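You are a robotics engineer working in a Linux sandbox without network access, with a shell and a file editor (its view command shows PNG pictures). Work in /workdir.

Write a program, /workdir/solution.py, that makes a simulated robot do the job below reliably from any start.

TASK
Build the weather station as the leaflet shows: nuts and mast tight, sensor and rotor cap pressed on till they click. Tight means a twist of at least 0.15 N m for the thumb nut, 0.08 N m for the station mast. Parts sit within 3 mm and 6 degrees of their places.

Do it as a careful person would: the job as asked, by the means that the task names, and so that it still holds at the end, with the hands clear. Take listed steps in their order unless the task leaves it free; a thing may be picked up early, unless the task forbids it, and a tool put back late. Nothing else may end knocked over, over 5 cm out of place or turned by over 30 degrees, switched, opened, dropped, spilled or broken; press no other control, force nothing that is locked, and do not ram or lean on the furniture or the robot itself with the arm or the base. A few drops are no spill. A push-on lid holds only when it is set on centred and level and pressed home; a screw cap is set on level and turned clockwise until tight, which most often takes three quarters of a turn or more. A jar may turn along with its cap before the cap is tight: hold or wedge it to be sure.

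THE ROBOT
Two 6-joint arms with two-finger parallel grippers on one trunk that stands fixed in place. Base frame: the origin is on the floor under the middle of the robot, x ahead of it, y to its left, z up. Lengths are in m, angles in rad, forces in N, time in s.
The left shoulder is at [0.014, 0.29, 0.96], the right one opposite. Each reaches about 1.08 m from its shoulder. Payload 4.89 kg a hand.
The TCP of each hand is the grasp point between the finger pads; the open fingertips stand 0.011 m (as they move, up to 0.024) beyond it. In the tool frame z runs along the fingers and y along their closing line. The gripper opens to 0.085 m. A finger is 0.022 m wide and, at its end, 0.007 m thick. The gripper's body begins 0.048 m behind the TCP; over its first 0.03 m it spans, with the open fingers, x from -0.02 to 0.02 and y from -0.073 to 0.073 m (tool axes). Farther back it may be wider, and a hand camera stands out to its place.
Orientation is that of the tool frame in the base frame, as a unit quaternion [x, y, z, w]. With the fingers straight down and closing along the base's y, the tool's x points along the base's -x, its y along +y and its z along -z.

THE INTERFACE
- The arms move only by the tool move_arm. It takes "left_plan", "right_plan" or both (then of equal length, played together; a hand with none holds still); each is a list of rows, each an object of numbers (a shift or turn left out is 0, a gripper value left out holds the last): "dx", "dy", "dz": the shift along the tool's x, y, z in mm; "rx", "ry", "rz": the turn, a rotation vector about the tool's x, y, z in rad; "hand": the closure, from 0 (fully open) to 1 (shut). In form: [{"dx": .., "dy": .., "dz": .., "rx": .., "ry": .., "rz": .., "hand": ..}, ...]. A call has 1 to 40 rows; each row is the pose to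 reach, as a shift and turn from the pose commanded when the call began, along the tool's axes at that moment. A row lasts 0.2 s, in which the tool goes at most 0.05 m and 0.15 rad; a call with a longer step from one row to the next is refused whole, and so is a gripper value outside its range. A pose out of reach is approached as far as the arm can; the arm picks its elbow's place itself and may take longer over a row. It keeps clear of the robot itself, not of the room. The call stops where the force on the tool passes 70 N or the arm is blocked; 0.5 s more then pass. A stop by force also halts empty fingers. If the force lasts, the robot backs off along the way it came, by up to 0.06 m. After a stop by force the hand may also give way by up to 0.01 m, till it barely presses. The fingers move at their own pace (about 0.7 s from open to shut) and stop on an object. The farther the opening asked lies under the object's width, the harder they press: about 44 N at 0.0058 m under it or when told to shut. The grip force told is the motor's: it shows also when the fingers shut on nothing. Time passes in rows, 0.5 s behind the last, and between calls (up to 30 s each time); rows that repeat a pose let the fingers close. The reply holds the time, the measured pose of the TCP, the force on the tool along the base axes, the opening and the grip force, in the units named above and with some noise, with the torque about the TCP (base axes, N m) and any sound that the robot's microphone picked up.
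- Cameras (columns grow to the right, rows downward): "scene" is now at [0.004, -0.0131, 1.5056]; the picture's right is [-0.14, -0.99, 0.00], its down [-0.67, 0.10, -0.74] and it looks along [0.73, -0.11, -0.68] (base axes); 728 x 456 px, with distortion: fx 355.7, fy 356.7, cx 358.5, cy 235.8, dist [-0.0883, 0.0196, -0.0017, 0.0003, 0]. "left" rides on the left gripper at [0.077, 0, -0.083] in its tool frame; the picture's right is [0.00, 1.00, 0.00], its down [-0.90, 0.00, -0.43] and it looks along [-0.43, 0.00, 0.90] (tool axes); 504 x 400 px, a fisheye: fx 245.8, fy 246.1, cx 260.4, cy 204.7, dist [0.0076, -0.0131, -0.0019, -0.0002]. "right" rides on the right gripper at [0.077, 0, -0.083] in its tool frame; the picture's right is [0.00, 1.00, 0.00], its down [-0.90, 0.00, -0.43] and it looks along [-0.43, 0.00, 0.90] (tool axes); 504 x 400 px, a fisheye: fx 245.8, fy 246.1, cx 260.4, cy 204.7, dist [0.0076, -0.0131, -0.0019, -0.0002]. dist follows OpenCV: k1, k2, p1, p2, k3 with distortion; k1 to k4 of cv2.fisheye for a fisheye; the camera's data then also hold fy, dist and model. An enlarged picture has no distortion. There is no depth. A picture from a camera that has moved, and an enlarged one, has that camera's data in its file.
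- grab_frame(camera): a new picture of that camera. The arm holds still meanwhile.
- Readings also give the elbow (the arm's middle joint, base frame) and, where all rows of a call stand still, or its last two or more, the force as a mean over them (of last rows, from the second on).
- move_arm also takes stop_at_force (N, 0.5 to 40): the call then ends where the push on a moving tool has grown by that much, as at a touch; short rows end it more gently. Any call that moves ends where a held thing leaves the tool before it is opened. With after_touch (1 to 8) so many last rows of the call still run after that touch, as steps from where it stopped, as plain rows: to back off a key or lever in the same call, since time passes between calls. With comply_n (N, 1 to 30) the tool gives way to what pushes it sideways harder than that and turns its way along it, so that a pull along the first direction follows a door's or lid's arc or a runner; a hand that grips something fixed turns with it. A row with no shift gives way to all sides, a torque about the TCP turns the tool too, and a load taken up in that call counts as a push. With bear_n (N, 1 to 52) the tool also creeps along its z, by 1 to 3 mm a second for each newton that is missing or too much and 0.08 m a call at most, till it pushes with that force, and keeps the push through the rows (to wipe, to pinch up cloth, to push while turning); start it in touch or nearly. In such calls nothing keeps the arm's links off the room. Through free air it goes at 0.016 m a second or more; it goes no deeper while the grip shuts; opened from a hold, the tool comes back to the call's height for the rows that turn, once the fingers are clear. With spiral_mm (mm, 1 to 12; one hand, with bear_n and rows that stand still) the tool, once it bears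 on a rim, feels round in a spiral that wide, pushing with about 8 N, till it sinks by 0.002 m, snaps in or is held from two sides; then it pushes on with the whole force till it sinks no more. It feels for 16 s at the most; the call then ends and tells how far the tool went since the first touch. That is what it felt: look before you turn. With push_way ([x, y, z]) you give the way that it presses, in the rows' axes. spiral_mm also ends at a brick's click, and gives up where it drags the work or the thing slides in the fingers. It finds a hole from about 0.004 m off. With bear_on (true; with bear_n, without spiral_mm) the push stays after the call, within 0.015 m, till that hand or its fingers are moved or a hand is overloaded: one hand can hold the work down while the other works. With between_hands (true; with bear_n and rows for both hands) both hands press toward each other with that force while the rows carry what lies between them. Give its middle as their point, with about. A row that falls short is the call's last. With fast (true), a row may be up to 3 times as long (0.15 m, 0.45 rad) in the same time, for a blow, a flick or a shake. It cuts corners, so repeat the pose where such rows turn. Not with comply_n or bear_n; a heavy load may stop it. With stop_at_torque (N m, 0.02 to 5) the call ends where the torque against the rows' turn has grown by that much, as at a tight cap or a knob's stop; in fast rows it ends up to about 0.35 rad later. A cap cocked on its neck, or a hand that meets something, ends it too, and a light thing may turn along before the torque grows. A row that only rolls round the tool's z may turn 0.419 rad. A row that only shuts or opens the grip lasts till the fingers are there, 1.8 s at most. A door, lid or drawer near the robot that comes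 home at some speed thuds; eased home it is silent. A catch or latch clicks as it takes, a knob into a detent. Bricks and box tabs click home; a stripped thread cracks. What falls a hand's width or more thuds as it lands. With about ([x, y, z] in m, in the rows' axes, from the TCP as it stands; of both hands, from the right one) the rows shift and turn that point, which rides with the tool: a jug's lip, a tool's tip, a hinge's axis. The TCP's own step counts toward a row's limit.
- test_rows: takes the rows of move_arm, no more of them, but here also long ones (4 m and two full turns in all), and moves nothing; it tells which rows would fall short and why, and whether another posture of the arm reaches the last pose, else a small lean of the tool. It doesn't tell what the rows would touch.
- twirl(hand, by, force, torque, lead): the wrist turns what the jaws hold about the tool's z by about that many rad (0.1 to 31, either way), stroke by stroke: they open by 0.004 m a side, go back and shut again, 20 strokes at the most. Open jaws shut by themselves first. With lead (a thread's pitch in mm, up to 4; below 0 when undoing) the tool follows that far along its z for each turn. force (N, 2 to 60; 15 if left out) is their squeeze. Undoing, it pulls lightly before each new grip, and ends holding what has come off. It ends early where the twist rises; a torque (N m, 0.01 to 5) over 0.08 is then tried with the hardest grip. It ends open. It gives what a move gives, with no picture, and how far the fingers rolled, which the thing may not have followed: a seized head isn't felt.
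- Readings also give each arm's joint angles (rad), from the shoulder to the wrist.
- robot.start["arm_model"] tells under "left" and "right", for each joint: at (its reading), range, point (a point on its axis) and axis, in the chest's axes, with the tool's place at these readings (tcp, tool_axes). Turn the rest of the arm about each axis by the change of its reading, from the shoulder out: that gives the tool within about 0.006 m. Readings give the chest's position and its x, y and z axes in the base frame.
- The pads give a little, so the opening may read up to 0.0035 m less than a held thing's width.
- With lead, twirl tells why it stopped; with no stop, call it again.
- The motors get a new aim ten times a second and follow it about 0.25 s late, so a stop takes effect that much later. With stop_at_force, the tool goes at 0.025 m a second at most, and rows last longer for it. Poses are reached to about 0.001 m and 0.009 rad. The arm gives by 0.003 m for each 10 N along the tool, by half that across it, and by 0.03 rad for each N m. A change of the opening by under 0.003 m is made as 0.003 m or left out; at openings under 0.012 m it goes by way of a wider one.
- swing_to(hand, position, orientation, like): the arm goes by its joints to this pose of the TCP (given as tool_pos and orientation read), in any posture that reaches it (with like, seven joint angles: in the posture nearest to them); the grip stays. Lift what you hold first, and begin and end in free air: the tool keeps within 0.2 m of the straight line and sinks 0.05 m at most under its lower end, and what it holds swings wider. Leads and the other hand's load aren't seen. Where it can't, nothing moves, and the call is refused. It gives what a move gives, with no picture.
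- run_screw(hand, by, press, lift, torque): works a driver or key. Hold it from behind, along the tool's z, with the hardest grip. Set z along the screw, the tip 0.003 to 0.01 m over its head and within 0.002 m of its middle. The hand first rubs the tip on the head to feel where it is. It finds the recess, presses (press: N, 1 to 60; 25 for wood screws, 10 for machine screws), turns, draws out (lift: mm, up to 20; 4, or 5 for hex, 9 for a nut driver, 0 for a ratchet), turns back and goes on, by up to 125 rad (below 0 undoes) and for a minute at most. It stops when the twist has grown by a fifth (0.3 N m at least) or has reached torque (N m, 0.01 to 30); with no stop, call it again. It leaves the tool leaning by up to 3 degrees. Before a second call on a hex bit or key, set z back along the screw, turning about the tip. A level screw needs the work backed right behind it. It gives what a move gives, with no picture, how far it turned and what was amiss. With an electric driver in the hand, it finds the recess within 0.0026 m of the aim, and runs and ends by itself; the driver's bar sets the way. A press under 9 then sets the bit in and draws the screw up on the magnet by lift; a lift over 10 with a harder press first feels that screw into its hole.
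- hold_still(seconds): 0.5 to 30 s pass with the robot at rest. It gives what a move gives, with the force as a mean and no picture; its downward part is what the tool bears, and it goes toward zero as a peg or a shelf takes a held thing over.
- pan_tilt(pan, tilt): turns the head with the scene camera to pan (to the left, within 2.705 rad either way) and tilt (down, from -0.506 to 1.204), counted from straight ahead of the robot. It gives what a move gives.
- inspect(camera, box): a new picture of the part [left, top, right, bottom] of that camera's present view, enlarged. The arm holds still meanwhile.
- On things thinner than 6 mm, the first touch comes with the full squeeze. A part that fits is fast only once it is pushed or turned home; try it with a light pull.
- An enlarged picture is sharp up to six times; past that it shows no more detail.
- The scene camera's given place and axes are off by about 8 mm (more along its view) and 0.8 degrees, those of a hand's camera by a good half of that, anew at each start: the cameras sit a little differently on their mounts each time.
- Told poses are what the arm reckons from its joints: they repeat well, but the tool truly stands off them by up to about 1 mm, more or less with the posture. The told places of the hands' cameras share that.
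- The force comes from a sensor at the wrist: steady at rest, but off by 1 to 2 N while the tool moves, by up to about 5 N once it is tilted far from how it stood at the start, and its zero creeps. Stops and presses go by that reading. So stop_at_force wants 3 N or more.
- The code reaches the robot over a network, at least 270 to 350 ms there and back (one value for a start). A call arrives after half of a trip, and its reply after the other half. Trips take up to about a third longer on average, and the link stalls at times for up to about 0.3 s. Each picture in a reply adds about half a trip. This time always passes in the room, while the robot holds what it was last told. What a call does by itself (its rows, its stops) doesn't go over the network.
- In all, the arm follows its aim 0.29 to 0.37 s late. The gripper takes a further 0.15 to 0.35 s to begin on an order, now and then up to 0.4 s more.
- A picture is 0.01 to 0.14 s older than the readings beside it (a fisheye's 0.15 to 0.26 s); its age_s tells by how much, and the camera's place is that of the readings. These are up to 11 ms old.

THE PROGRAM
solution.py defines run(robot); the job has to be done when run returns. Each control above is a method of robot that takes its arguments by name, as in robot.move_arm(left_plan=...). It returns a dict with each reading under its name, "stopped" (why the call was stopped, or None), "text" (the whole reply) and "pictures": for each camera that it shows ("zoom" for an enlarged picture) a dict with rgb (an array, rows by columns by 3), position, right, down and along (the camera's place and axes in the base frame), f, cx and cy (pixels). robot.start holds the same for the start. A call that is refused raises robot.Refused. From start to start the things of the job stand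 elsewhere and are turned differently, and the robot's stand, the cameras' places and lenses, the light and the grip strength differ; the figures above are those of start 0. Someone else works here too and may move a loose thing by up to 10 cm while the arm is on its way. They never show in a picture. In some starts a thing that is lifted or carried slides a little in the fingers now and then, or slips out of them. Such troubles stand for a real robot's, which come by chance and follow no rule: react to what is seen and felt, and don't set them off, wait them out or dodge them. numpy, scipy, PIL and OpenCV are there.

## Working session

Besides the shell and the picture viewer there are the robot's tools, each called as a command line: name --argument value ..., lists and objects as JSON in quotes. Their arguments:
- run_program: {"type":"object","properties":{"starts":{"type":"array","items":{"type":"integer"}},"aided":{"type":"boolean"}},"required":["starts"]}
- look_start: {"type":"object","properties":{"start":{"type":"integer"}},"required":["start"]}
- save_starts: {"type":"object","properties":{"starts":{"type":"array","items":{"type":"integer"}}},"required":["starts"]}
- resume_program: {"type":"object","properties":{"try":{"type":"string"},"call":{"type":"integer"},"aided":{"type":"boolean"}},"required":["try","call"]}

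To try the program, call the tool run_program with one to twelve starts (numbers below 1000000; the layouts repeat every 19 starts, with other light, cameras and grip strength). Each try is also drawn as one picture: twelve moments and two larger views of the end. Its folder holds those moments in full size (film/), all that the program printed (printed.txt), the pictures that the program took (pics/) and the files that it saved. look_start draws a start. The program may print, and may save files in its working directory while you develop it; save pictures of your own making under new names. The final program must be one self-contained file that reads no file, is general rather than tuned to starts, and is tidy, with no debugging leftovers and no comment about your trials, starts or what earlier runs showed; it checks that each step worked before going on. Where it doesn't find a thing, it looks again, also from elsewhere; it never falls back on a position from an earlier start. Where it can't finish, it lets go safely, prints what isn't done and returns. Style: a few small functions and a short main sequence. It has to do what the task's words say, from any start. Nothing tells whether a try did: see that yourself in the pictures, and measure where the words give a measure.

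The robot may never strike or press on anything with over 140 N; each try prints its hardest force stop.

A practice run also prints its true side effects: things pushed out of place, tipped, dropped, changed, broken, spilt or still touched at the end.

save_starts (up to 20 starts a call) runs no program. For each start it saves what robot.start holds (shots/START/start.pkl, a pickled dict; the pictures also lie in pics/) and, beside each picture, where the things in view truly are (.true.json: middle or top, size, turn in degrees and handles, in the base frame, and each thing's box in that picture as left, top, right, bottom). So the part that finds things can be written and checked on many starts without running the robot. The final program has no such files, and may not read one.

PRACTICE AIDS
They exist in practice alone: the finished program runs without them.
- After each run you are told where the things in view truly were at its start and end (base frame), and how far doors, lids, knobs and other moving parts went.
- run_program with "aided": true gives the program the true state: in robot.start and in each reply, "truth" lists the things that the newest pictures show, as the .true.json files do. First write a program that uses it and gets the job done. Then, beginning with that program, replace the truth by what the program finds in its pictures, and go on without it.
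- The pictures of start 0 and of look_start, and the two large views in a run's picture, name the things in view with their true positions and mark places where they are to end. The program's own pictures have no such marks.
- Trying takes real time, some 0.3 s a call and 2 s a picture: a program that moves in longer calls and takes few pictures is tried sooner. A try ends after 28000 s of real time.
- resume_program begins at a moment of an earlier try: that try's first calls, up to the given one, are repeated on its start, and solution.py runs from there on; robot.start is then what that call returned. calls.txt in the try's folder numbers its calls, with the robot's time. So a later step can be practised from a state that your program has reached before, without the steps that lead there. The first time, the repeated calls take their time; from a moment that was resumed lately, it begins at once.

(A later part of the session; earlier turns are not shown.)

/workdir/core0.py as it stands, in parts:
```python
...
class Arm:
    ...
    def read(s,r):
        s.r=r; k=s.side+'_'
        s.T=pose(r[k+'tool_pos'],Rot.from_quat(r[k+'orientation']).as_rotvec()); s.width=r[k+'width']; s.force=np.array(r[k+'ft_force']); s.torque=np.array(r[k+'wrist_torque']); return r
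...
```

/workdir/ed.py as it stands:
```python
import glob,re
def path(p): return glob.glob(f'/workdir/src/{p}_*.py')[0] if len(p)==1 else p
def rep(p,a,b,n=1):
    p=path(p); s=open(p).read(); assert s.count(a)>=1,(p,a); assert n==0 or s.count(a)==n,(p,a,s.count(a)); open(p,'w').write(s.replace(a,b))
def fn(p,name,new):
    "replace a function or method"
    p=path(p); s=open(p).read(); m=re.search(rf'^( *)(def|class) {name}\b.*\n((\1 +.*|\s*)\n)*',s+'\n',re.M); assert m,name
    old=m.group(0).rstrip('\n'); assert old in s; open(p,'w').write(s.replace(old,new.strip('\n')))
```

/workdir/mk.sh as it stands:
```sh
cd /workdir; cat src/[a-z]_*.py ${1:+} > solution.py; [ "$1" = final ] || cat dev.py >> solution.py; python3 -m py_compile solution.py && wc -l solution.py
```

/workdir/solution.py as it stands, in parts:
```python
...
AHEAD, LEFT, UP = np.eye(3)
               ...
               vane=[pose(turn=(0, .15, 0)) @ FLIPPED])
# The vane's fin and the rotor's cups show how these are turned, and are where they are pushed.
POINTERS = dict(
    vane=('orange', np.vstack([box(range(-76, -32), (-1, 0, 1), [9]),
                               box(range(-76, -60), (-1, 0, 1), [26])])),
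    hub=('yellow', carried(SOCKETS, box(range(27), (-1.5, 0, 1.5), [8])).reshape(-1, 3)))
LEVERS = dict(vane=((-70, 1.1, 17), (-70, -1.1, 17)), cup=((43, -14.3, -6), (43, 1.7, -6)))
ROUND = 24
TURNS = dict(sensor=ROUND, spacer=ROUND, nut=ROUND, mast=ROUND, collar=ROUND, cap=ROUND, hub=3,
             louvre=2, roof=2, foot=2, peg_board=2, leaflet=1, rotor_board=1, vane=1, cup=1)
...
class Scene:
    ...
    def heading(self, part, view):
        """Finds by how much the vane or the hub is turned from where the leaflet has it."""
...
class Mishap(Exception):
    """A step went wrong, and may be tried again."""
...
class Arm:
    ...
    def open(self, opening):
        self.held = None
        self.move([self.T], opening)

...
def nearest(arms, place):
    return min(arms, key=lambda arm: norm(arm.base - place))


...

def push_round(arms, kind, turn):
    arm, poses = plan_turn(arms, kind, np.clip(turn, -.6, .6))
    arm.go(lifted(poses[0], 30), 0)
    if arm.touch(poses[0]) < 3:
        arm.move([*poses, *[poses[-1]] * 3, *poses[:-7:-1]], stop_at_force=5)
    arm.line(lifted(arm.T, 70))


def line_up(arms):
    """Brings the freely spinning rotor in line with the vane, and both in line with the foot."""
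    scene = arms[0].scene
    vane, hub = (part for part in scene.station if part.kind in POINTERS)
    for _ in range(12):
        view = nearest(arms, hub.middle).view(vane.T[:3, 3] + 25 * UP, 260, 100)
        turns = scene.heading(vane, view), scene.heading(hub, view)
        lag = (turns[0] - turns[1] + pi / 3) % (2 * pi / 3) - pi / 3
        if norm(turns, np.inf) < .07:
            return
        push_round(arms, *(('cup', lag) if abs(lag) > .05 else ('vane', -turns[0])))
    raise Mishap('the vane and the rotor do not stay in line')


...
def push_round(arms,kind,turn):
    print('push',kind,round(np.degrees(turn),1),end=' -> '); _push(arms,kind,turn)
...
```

resume_program --try "034_start287" --call 635

```text
start 287: the program ran to its end; ended at 2452 s after 142 calls; force stops 0; side effects: none; picture: runs/036_start287/film.png
truly, at the start (base frame, m): station foot middle [0.709, -0.157, 0.802], turned -166.0 degrees; shield louvre middle [0.736, 0.007, 0.747], turned 72.0 degrees; shield louvre middle [0.953, 0.123, 0.747], turned 101.0 degrees; shield roof middle [0.888, -0.029, 0.753], turned 176.0 degrees; shield spacer middle [0.879, 0.13, 0.747], turned -119.0 degrees; shield spacer middle [0.63, -0.025, 0.748], turned 109.0 degrees; shield spacer middle [0.899, 0.285, 0.748], turned -120.0 degrees; shield spacer middle [0.775, 0.099, 0.748], turned -34.0 degrees; shield spacer middle [0.666, 0.152, 0.748], turned -96.0 degrees; shield spacer middle [0.75, 0.302, 0.748], turned -69.0 degrees; wind vane middle [0.937, -0.253, 0.754], turned 110.0 degrees; spindle collar middle [0.637, -0.459, 0.749], turned 0.0 degrees; rotor hub middle [1.037, -0.241, 0.748], turned -29.0 degrees; wind cup middle [0.71, -0.271, 0.748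], turned 58.0 degrees; wind cup middle [0.79, -0.581, 0.747], turned -164.0 degrees; wind cup middle [0.914, -0.555, 0.747], turned -118.0 degrees
truly, at the end (base frame, m): station foot middle [0.71, -0.089, 0.802], turned -166.0 degrees; shield louvre middle [0.71, -0.09, 0.802], turned 14.0 degrees; shield louvre middle [0.711, -0.089, 0.821], turned -166.0 degrees; shield roof middle [0.71, -0.089, 0.846], turned -166.0 degrees; wind vane middle [0.724, -0.086, 0.913], turned -167.0 degrees; spindle collar middle [0.711, -0.089, 0.926], turned 18.0 degrees; rotor hub middle [0.711, -0.089, 0.943], turned -43.0 degrees; wind cup middle [0.67, -0.098, 0.954], turned -163.0 degrees; wind cup middle [0.738, -0.121, 0.954], turned -43.0 degrees; wind cup middle [0.724, -0.05, 0.954], turned 77.0 degrees; thumb nut middle [0.673, -0.098, 0.854], turned 50.0 degrees; thumb nut middle [0.747, -0.08, 0.854], turned 105.0 degrees; station mast middle [0.71, -0.089, 0.907], turned 7.0 degrees; rotor cap middle [0.71, -0.089, 0.968], turned -106.0 degrees
foot(711.8,-89.4,0.0 up1.00) [ 2.2 -7.7  0.2]
foot(710.7,-89.1,-0.0 up1.00) [-3.   3.6 -7.9]
vane 21.7 hub -3.1
push cup 22.9 -> vane 21.7 hub 16.2
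push cup 5.7 -> vane 19.4 hub 20.0
push cup 5.7 -> vane 20.0 hub 23.5
push cup -5.7 -> vane 20.0 hub 20.0
push cup -22.9 -> vane 6.8 hub -1.2
push cup 17.2 -> vane 17.7 hub 10.1
push vane -28.6 -> vane -9.3 hub -15.3
push vane 5.7 -> vane -2.4 hub -6.7
push vane -5.7 -> vane -6.4 hub -12.3
push vane -34.4 -> vane -39.1 hub -45.3
push cup 28.6 -> vane -39.1 hub -19.1
--- again
vane -38.5 hub -19.1
push cup -19.4 -> vane -40.2 hub -36.5
push cup -3.7 -> vane -40.2 hub -38.2
push vane 40.2 -> vane -4.1 hub -2.7
push vane 4.1 -> vane 1.1 hub 2.8
calls 142 t 2452 cpu 15 mem 190
```

```bash
cd /workdir && cat > tmp/e5.py <<'EOF'
from ed import *
rep('b','''# The vane's fin and the rotor's cups show how these are turned, and are where they are pushed.
POINTERS''','''# Points on the vane's fin and on the cups' arms, whose colour shows how these are turned.
POINTERS''')
rep('b','''LEVERS = dict(vane=((-70, 1.1, 17), (-70, -1.1, 17)), cup=((43, -14.3, -6), (43, 1.7, -6)))
''','''# Where a fingertip pushes to turn them anticlockwise, and where to turn them clockwise.
LEVERS = dict(vane=((-70, 1.1, 17), (-70, -1.1, 17)), cup=((43, -12.5, -6), (43, 0, -6)))
''')
s=open(path('b')).read()
a=s.index("# Points on the vane's fin"); b=s.index('ROUND = 24\n')
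block=s[a:b]; s=s[:a]+s[b:]; open(path('b'),'w').write(s.rstrip('\n')+'\n'+block)
rep('h','''def push_round(arms, kind, turn):
''','''def push_round(arms, kind, turn):
    """Pushes the vane or a cup round the spindle with shut fingers, part of the way if far."""
''')
rep('h','''        if norm(turns, np.inf) < .07:
            return
        push_round(arms, *(('cup', lag) if abs(lag) > .05 else ('vane', -turns[0])))
''','''        if norm(turns, np.inf) < .06:
            return
        if abs(lag) > .045:
            push_round(arms, 'cup', lag)
        else:
            push_round(arms, 'vane', -turns[0])
''')
rep('h','''    """Brings the freely spinning rotor in line with the vane, and both in line with the foot."""''',
'''    """Brings the rotor in line with the vane that it rides on, and both in line with the foot."""''')
EOF
python tmp/e5.py && ./mk.sh && (OMP_NUM_THREADS=1 python tmp/lu.py 40 65 > tmp/f0.txt 2>&1 & OMP_NUM_THREADS=1 python tmp/lu.py 65 90 > tmp/f1.txt 2>&1; wait); cat tmp/f0.txt tmp/f1.txt | awk '{printf "%s/%s,%s/%s ",$2,$(NF-4),$(NF-3),$(NF-1)}'; echo; cat tmp/f0.txt tmp/f1.txt | cut -c1-200 | grep -v -E "ok .*\[\]$"; (OMP_NUM_THREADS=1 timeout 400 python mock.py 2 2>&1 | tail -3 & OMP_NUM_THREADS=1 timeout 400 python mock.py 10 2>&1 | tail -3; wait); ./mk.sh final; awk 'length>100' solution.py | wc -l; diff old/final_033.py solution.py
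```

```text
2150 solution.py
Still running in the background as job /tmp/bash_jobs.1000/ea851d871b2b (pid 16812).
```

```bash
cd /workdir; J=/tmp/bash_jobs.1000/ea851d871b2b; ls $J; cat $J/rc; cat $J/stdout | cut -c1-1500; cat $J/stderr | tail; wc -l tmp/f0.txt tmp/f1.txt; ps aux | grep -E "lu.py|mock.py" | head -5
```

```text
pid
rc
stderr
stdout
waiter
1
2150 solution.py
ok/0.0,-2.0/170 ok/-0.2,1.6/45 ok/0.0,-2.0/72 ok/0.0,-2.0/62 ok/-0.0,1.7/90 ok/0.1,0.3/61 ok/-0.2,1.7/103 ok/0.1,-1.9/45 ok/-0.2,1.5/45 ok/-0.2,1.3/59 ok/-0.1,1.6/36 ok/0.1,1.5/91 the/-58.5,59.4/213 the/-4.1,-2.3/248 ok/-0.0,-0.2/57 ok/0.1,1.5/87 ok/0.1,1.8/106 ok/0.4,-1.7/34 ok/0.0,-1.5/45 ok/0.0,-1.9/44 ok/-0.1,1.7/107 ok/-0.1,1.7/119 ok/-2.9,0.8/6 ok/0.1,-1.6/48 ok/0.2,1.7/135 ok/0.1,-1.7/30 ok/0.0,-1.8/34 ok/-0.3,1.2/5 ok/-0.1,0.6/103 ok/-0.1,1.7/82 ok/-0.0,1.8/56 ok/-0.0,1.5/117 ok/0.2,-2.1/215 ok/-0.1,1.6/28 ok/0.0,2.1/106 ok/0.2,-1.7/49 the/58.9,56.9/143 ok/0.2,-1.9/144 ok/-0.1,1.7/85 ok/0.2,-1.7/47 ok/0.1,1.7/173 ok/0.1,-1.7/64 ok/0.0,-1.9/60 ok/0.1,1.6/199 ok/0.1,-0.9/67 ok/2.4,0.1/32 ok/-2.8,-1.3/54 ok/0.1,-1.9/57 ok/-1.7,0.1/121 ok/0.1,1.6/148 
52 the vane and the rotor do not stay in line yaw 174.0 from [-59.  -2.] to -58.5 59.4 t 213 []
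53 the vane and the rotor do not stay in line yaw -114.0 from [-4.  0.] to -4.1 -2.3 t 248 []
76 the vane and the rotor do not stay in line yaw -12.0 from [94.  2.] to 58.9 56.9 t 143 []
2 on:20 cpu 104 The weather station is built. | calls 594 t 1440 cpu 105 mem 436 []
10 on:20 cpu 106 The weather station is built. | calls 608 t 1459 cpu 107 mem 435 []
2038 solution.py
0
255a256,262
> # Points on the vane's fin and on the cups' arms, whose colour shows how these are turned.
> POINTERS = dict(
>     vane=('orange', np.vstack([box(range(-76, -32), (-1, 0, 1), [9]),
>                                box(range(-76, -60), (-1, 0, 1), [26])])),
>     hub=('yellow', carried(SOCKETS, box(range(27), (-1.5, 0, 1.5), [8])).reshape(-1, 3)))
> # Where a fingertip pushes to turn them anticlockwise, and where to turn them clockwise.
> LEVERS = dict(vane=((-70, 1.1, 17), (-70, -1.1, 17)), cup=((43, -12.5, -6), (43, 0, -6)))
845a853,863
>     def heading(self, part, view):
>         """Finds by how much the vane or the hub is turned from where the leaflet has it."""
>         foot, before, (colour, marks) = self.station[0], part.T, POINTERS[part.kind]
>         home = pose((before - foot.T)[:3, 3]) @ foot.T
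>         turns = np.arange(-pi, pi, .01) / TURNS[part.kind]
>         turn = turns[view.share_of(colour, carried(home @ spin(turns), marks)).argmax()]
>         part.T = home @ spin(turn)
>         if part.kind == 'hub':
>             self.move_station(part, before)
>         return turn
> 
1344a1363,1381
> def plan_turn(arms, kind, turn):
>     """An arm, and its poses on an arc, to turn the vane or a cup about the spindle by a finger."""
>     scene, plans = arms[0].scene, []
>     x, y, z = LEVERS[kind][int(turn < 0)]
>     yaws, leans = box((-pi / 2, pi / 2), np.linspace(-.9, .9, 13), [0]).T[:2]
>     tools = (down((x, y - 11 * np.sign(turn * x), z), yaws) @ pose(turn=np.outer(leans, AHEAD))
>              @ pose(-fingertip(0) * UP))
>     axis = pose(scene.station[-1].T[:3, 3])
>     arc = axis @ spin(np.linspace(-.12 * np.sign(turn), turn, 20)) @ inv(axis)
>     for arm, part in itertools.product(arms, [t for t in scene.station if t.kind == kind]):
>         cost = sum(efforts(arm, (T @ part.T @ tools)[None], np.zeros(1), things, 1, 0, askew=1)[0]
>                    for T, things in ((arc[0], scene.things()), (arc[-1], scene.fixtures)))
>         plans.append((cost.min(), arm, arc @ part.T @ tools[cost.argmin()]))
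>     cost, arm, poses = min(plans, key=lambda plan: plan[0])
>     if not np.isfinite(cost):
>         raise Mishap(f'the {kind} is out of reach')
>     return arm, poses
> 
> 
1950a1988,2013
> def push_round(arms, kind, turn):
>     """Pushes the vane or a cup round the spindle with shut fingers, part of the way if far."""
>     arm, poses = plan_turn(arms, kind, np.clip(turn, -.6, .6))
>     arm.go(lifted(poses[0], 30), 0)
>     if arm.touch(poses[0]) < 3:
>         arm.move([*poses, *[poses[-1]] * 3, *poses[:-7:-1]], stop_at_force=5)
>     arm.line(lifted(arm.T, 70))
> 
> 
> def line_up(arms):
>     """Brings the rotor in line with the vane that it rides on, and both in line with the foot."""
>     scene = arms[0].scene
>     vane, hub = (part for part in scene.station if part.kind in POINTERS)
>     for _ in range(12):
>         view = nearest(arms, hub.middle).view(vane.T[:3, 3] + 25 * UP, 260, 100)
>         turns = scene.heading(vane, view), scene.heading(hub, view)
>         lag = (turns[0] - turns[1] + pi / 3) % (2 * pi / 3) - pi / 3
>         if norm(turns, np.inf) < .06:
>             return
>         if abs(lag) > .045:
>             push_round(arms, 'cup', lag)
>         else:
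>             push_round(arms, 'vane', -turns[0])
>     raise Mishap('the vane and the rotor do not stay in line')
> 
> 
1968a2032
>         persist(arms, line_up, tries=2)
1972c2036
<         print(f'Not finished: {reason}. Not yet put on: {left_over}.')
---
>         print(f'Not finished: {reason}. Not yet put on: {left_over or "nothing"}.')
  25 tmp/f0.txt
  25 tmp/f1.txt
  50 total
agent    16874  0.0  0.0   4328  2624 ?        S    11:29   0:00 grep -E lu.py|mock.py
```

```bash
cd /workdir && cat > tmp/e6.py <<'EOF'
from ed import *
fn('h','line_up','''
def line_up(arms):
    """Turns the vane and the rotor, which spin freely, to where the leaflet has them.

    The rotor rides on the vane, whose fin can be reached only through a gap between the cups.
    """
    scene = arms[0].scene
    vane, hub = (part for part in scene.station if part.kind in POINTERS)
    for _ in range(12):
        view = nearest(arms, hub.middle).view(vane.T[:3, 3] + 25 * UP, 260, 100)
        astray = scene.heading(vane, view)
        astray *= abs(astray) > .06
        lag = (astray - scene.heading(hub, view) + pi / 3) % (2 * pi / 3) - pi / 3
        if astray and abs(lag) < .13:
            push_round(arms, 'vane', -astray)
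        elif abs(lag) > .06:
            push_round(arms, 'cup', lag)
        else:
            return
    raise Mishap('the vane and the rotor do not stay in line')
''')
EOF
python tmp/e6.py && ./mk.sh && (OMP_NUM_THREADS=1 timeout 550 python tmp/lu.py 48 66 > tmp/f0.txt 2>&1 & OMP_NUM_THREADS=1 timeout 550 python tmp/lu.py 66 84 > tmp/f1.txt 2>&1; wait); cat tmp/f0.txt tmp/f1.txt | awk '{printf "%s/%s,%s/%s ",$2,$(NF-4),$(NF-3),$(NF-1)}'; echo; cat tmp/f0.txt tmp/f1.txt | cut -c1-200 | grep -v -E "ok .*\[\]$"; ./mk.sh final; awk 'length>100' solution.py | wc -l; cp solution.py old/final_037.py; rm -rf old/src_037; cp -r src old/src_037
```

```text
2154 solution.py
ok/-0.2,1.5/45 ok/-0.2,1.3/59 ok/-0.1,1.6/36 ok/0.1,1.5/34 ok/0.1,-2.0/49 ok/0.1,-2.1/34 ok/-0.0,-0.2/57 ok/0.1,1.7/87 ok/0.1,1.5/86 ok/0.4,1.8/48 ok/0.0,-1.5/45 ok/0.0,-1.9/44 ok/-0.1,1.5/53 ok/-0.1,1.4/29 ok/-2.9,0.8/6 ok/0.1,-1.6/48 ok/0.2,-1.6/89 ok/0.1,-1.7/30 ok/0.0,1.8/62 ok/-0.3,1.2/5 ok/-0.1,0.6/103 ok/-0.1,1.7/99 ok/-0.0,1.8/56 ok/-0.0,1.4/44 ok/0.2,-2.2/131 ok/-0.1,1.6/28 ok/0.0,-1.7/30 ok/0.0,-1.6/20 ok/-0.1,1.7/95 ok/0.0,-1.9/89 ok/-0.1,1.7/61 ok/0.2,-1.7/47 ok/0.1,2.0/62 ok/0.1,1.9/54 ok/0.0,-1.9/60 ok/0.1,1.6/88 
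2042 solution.py
0
```

```bash
cd /workdir && cmp solution.py old/final_037.py && echo same && python -c "import ast;ast.parse(open('solution.py').read());print('ok')" && wc -l solution.py && tail -n 150 solution.py && ls
```

```text
same
ok
2042 solution.py
    let_go(arm, hover_of(step) + 25)
    if not is_seated(scene, step, [arm.look(part.middle, part.shape.radius + 25)]):
        scene.lose(part)
        raise Mishap(f'the {step.kind} is not on its seat')


def upright_grip(arms, part, centre, width, tilts=(0,), depth=5., sweep=(0,)):
    """The best arm and tool pose to grip a part of the station at that height on its axis."""
    turns, tilts = box(np.arange(0, 2 * pi, pi / 12), tilts, [0]).T[:2]
    T = down(point(part.T, centre * UP), turns, tilts) @ pose((depth - fingertip(width)) * UP)
    axis, found = pose(part.T[:3, 3]), []
    for arm in arms:
        cost = sum(efforts(arm, (axis @ spin(a) @ inv(axis) @ T)[None], np.array([width]),
                           arm.scene.things(but=part), .7, play=PLAY * (width > 0))[0]
                   for a in sweep)
        cost += .1 * norm(turn_of(inv(arm.T) @ T), axis=1) + norm(arm.T[:3, 3] - part.middle) / 500
        found.append((cost.min(), arm, T[cost.argmin()]))
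    cost, arm, T = min(found, key=lambda entry: entry[0])
    if not np.isfinite(cost):
        raise Mishap(f'the {part.kind} is out of reach')
    return arm, T


def press_home(arms, part):
    """Presses on the part's top with shut fingers, harder and harder, till it clicks."""
    if not any('snap' in arm.heard for arm in arms):
        arm, T = upright_grip(arms, part, part.shape.corners[:, 2].max(), 0, depth=0)
        arm.go(lifted(T, 15), 0)
        arm.touch(lifted(T, -5), slow=(5,))
        for force in (15, 30, 50):
            if 'snap' not in arm.heard:
                arm.move([arm.T] * 8, bear_n=force)
        arm.line(lifted(T, 50))
        if 'snap' not in arm.heard:
            raise Mishap(f'the {part.kind} did not click')


def twirl(arms, part, turn):
    """Twirls a part down its thread by that much at most. Gives why it stopped, if it did."""
    frame, width, _ = SITES[part.kind][0]
    arm, T = upright_grip(arms, part, frame[2, 3], width, depth=5 if part.kind == 'nut' else 12)
    arm.go(lifted(T, 20), width + PLAY)
    arm.touch(T)
    for _ in range(turn // 15):
        if why := arm.call('twirl', hand=arm.name, by=20, lead=1, torque=.22)['stopped']:
            break
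    part.T = lifted(part.T, np.clip(arm.T[2, 3] - T[2, 3], -6, 0))
    let_go(arm, 60)
    return why


def screw_nut(arms, nut):
    if 'torque asked' not in str(why := twirl(arms, nut, 75)):
        raise Mishap(f'the nut is not tight: {why}')


def twist_on(arm, place):
    """The torque that the hand bears about the upright through a place, in N m."""
    replies = [arm.call('hold_still', seconds=.5) for _ in range(3)]
    force, torque = (np.mean([reply[arm.name + reading] for reply in replies], 0)
                     for reading in ('_ft_force', '_wrist_torque'))
    return (torque + np.cross(arm.T[:3, 3] - place, force) / 1000)[2]


def screw_mast(arms, mast):
    """The spindle is too thin to pass on much twist, so the mast's body gets the last turn."""
    twirl(arms, mast, 30)
    frame, width, _ = SITES['mast'][1]
    arm, T = upright_grip(arms, mast, frame[2, 3], width, (-.55, .55), 12, (0, -.4, -.8))
    arm.go(lifted(T, 20), width + PLAY)
    arm.touch(T)
    arm.move([arm.T], 0)
    axis, slack, twists = pose(mast.middle), twist_on(arm, mast.middle), [0]
    while len(twists) < 9 and twists[-1] < .25:
        arm.move(axis @ spin(np.linspace(-.025, -.1, 4)) @ inv(axis) @ arm.T)
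        twists.append(twist_on(arm, mast.middle) - slack)
    let_go(arm)
    if max(twists) < .16:
        raise Mishap('the mast is not yet tight')


FINISH = dict(sensor=press_home, nut=screw_nut, mast=screw_mast, cap=press_home)


def install(arms, step):
    """Sets the step's part on its seat and makes it fast."""
    scene = arms[0].scene
    for arm in arms:
        arm.heard = ''
    persist(arms, mount, step)
    if step.kind in FINISH:
        persist(arms, FINISH[step.kind], scene.station[-1], tries=4)
    scene.station[-1].T[2, 3] = seat_of(scene, step)[2, 3]


def push_round(arms, kind, turn):
    """Pushes the vane or a cup round the spindle with shut fingers, part of the way if far."""
    arm, poses = plan_turn(arms, kind, np.clip(turn, -.6, .6))
    arm.go(lifted(poses[0], 30), 0)
    if arm.touch(poses[0]) < 3:
        arm.move([*poses, *[poses[-1]] * 3, *poses[:-7:-1]], stop_at_force=5)
    arm.line(lifted(arm.T, 70))


def line_up(arms):
    """Turns the vane and the rotor, which spin freely, to where the leaflet has them.

    The rotor rides on the vane, whose fin can be reached only through a gap between the cups.
    """
    scene = arms[0].scene
    vane, hub = (part for part in scene.station if part.kind in POINTERS)
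    for _ in range(12):
        view = nearest(arms, hub.middle).view(vane.T[:3, 3] + 25 * UP, 260, 100)
        astray = scene.heading(vane, view)
        astray *= abs(astray) > .06
        lag = (astray - scene.heading(hub, view) + pi / 3) % (2 * pi / 3) - pi / 3
        if astray and abs(lag) < .13:
            push_round(arms, 'vane', -astray)
        elif abs(lag) > .06:
            push_round(arms, 'cup', lag)
        else:
            return
    raise Mishap('the vane and the rotor do not stay in line')


def withdraw(arm):
    """Sets down what the hand still holds, and takes it clear of the table."""
    with contextlib.suppress(*SETBACKS):
        if arm.held:
            put_aside(arm)
    with contextlib.suppress(*SETBACKS):
        arm.go(arm.home)


def run(robot):
    scene = Scene()
    arms = left, right = [Arm(robot, name, scene) for name in ('left', 'right')]
    left.other, right.other = right, left
    try:
        persist(arms, survey, tries=3)
        persist(arms, stand_foot)
        for step in STEPS:
            install(arms, step)
        persist(arms, line_up, tries=2)
        print('The weather station is built.')
    except Unfinished as reason:
        left_over = ', '.join(step.kind for step in STEPS[max(len(scene.station) - 1, 0):])
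        print(f'Not finished: {reason}. Not yet put on: {left_over or "nothing"}.')
    for arm in arms:
        withdraw(arm)
__pycache__
bundle.py
chk.py
core0.py
d1.py
data.py
dev.py
ed.py
exp.py
explib.py
f.sh
fast.py
lib.py
loc.py
mk.sh
mock.py
mon.sh
mont.py
noroute.pkl
old
pics
replay.py
resume.py
runs
shapefit.py
shots
solution.py
src
st.py
start0
t1.py
t12.py
t2.py
t3.py
t4.py
t6.py
tmp
```

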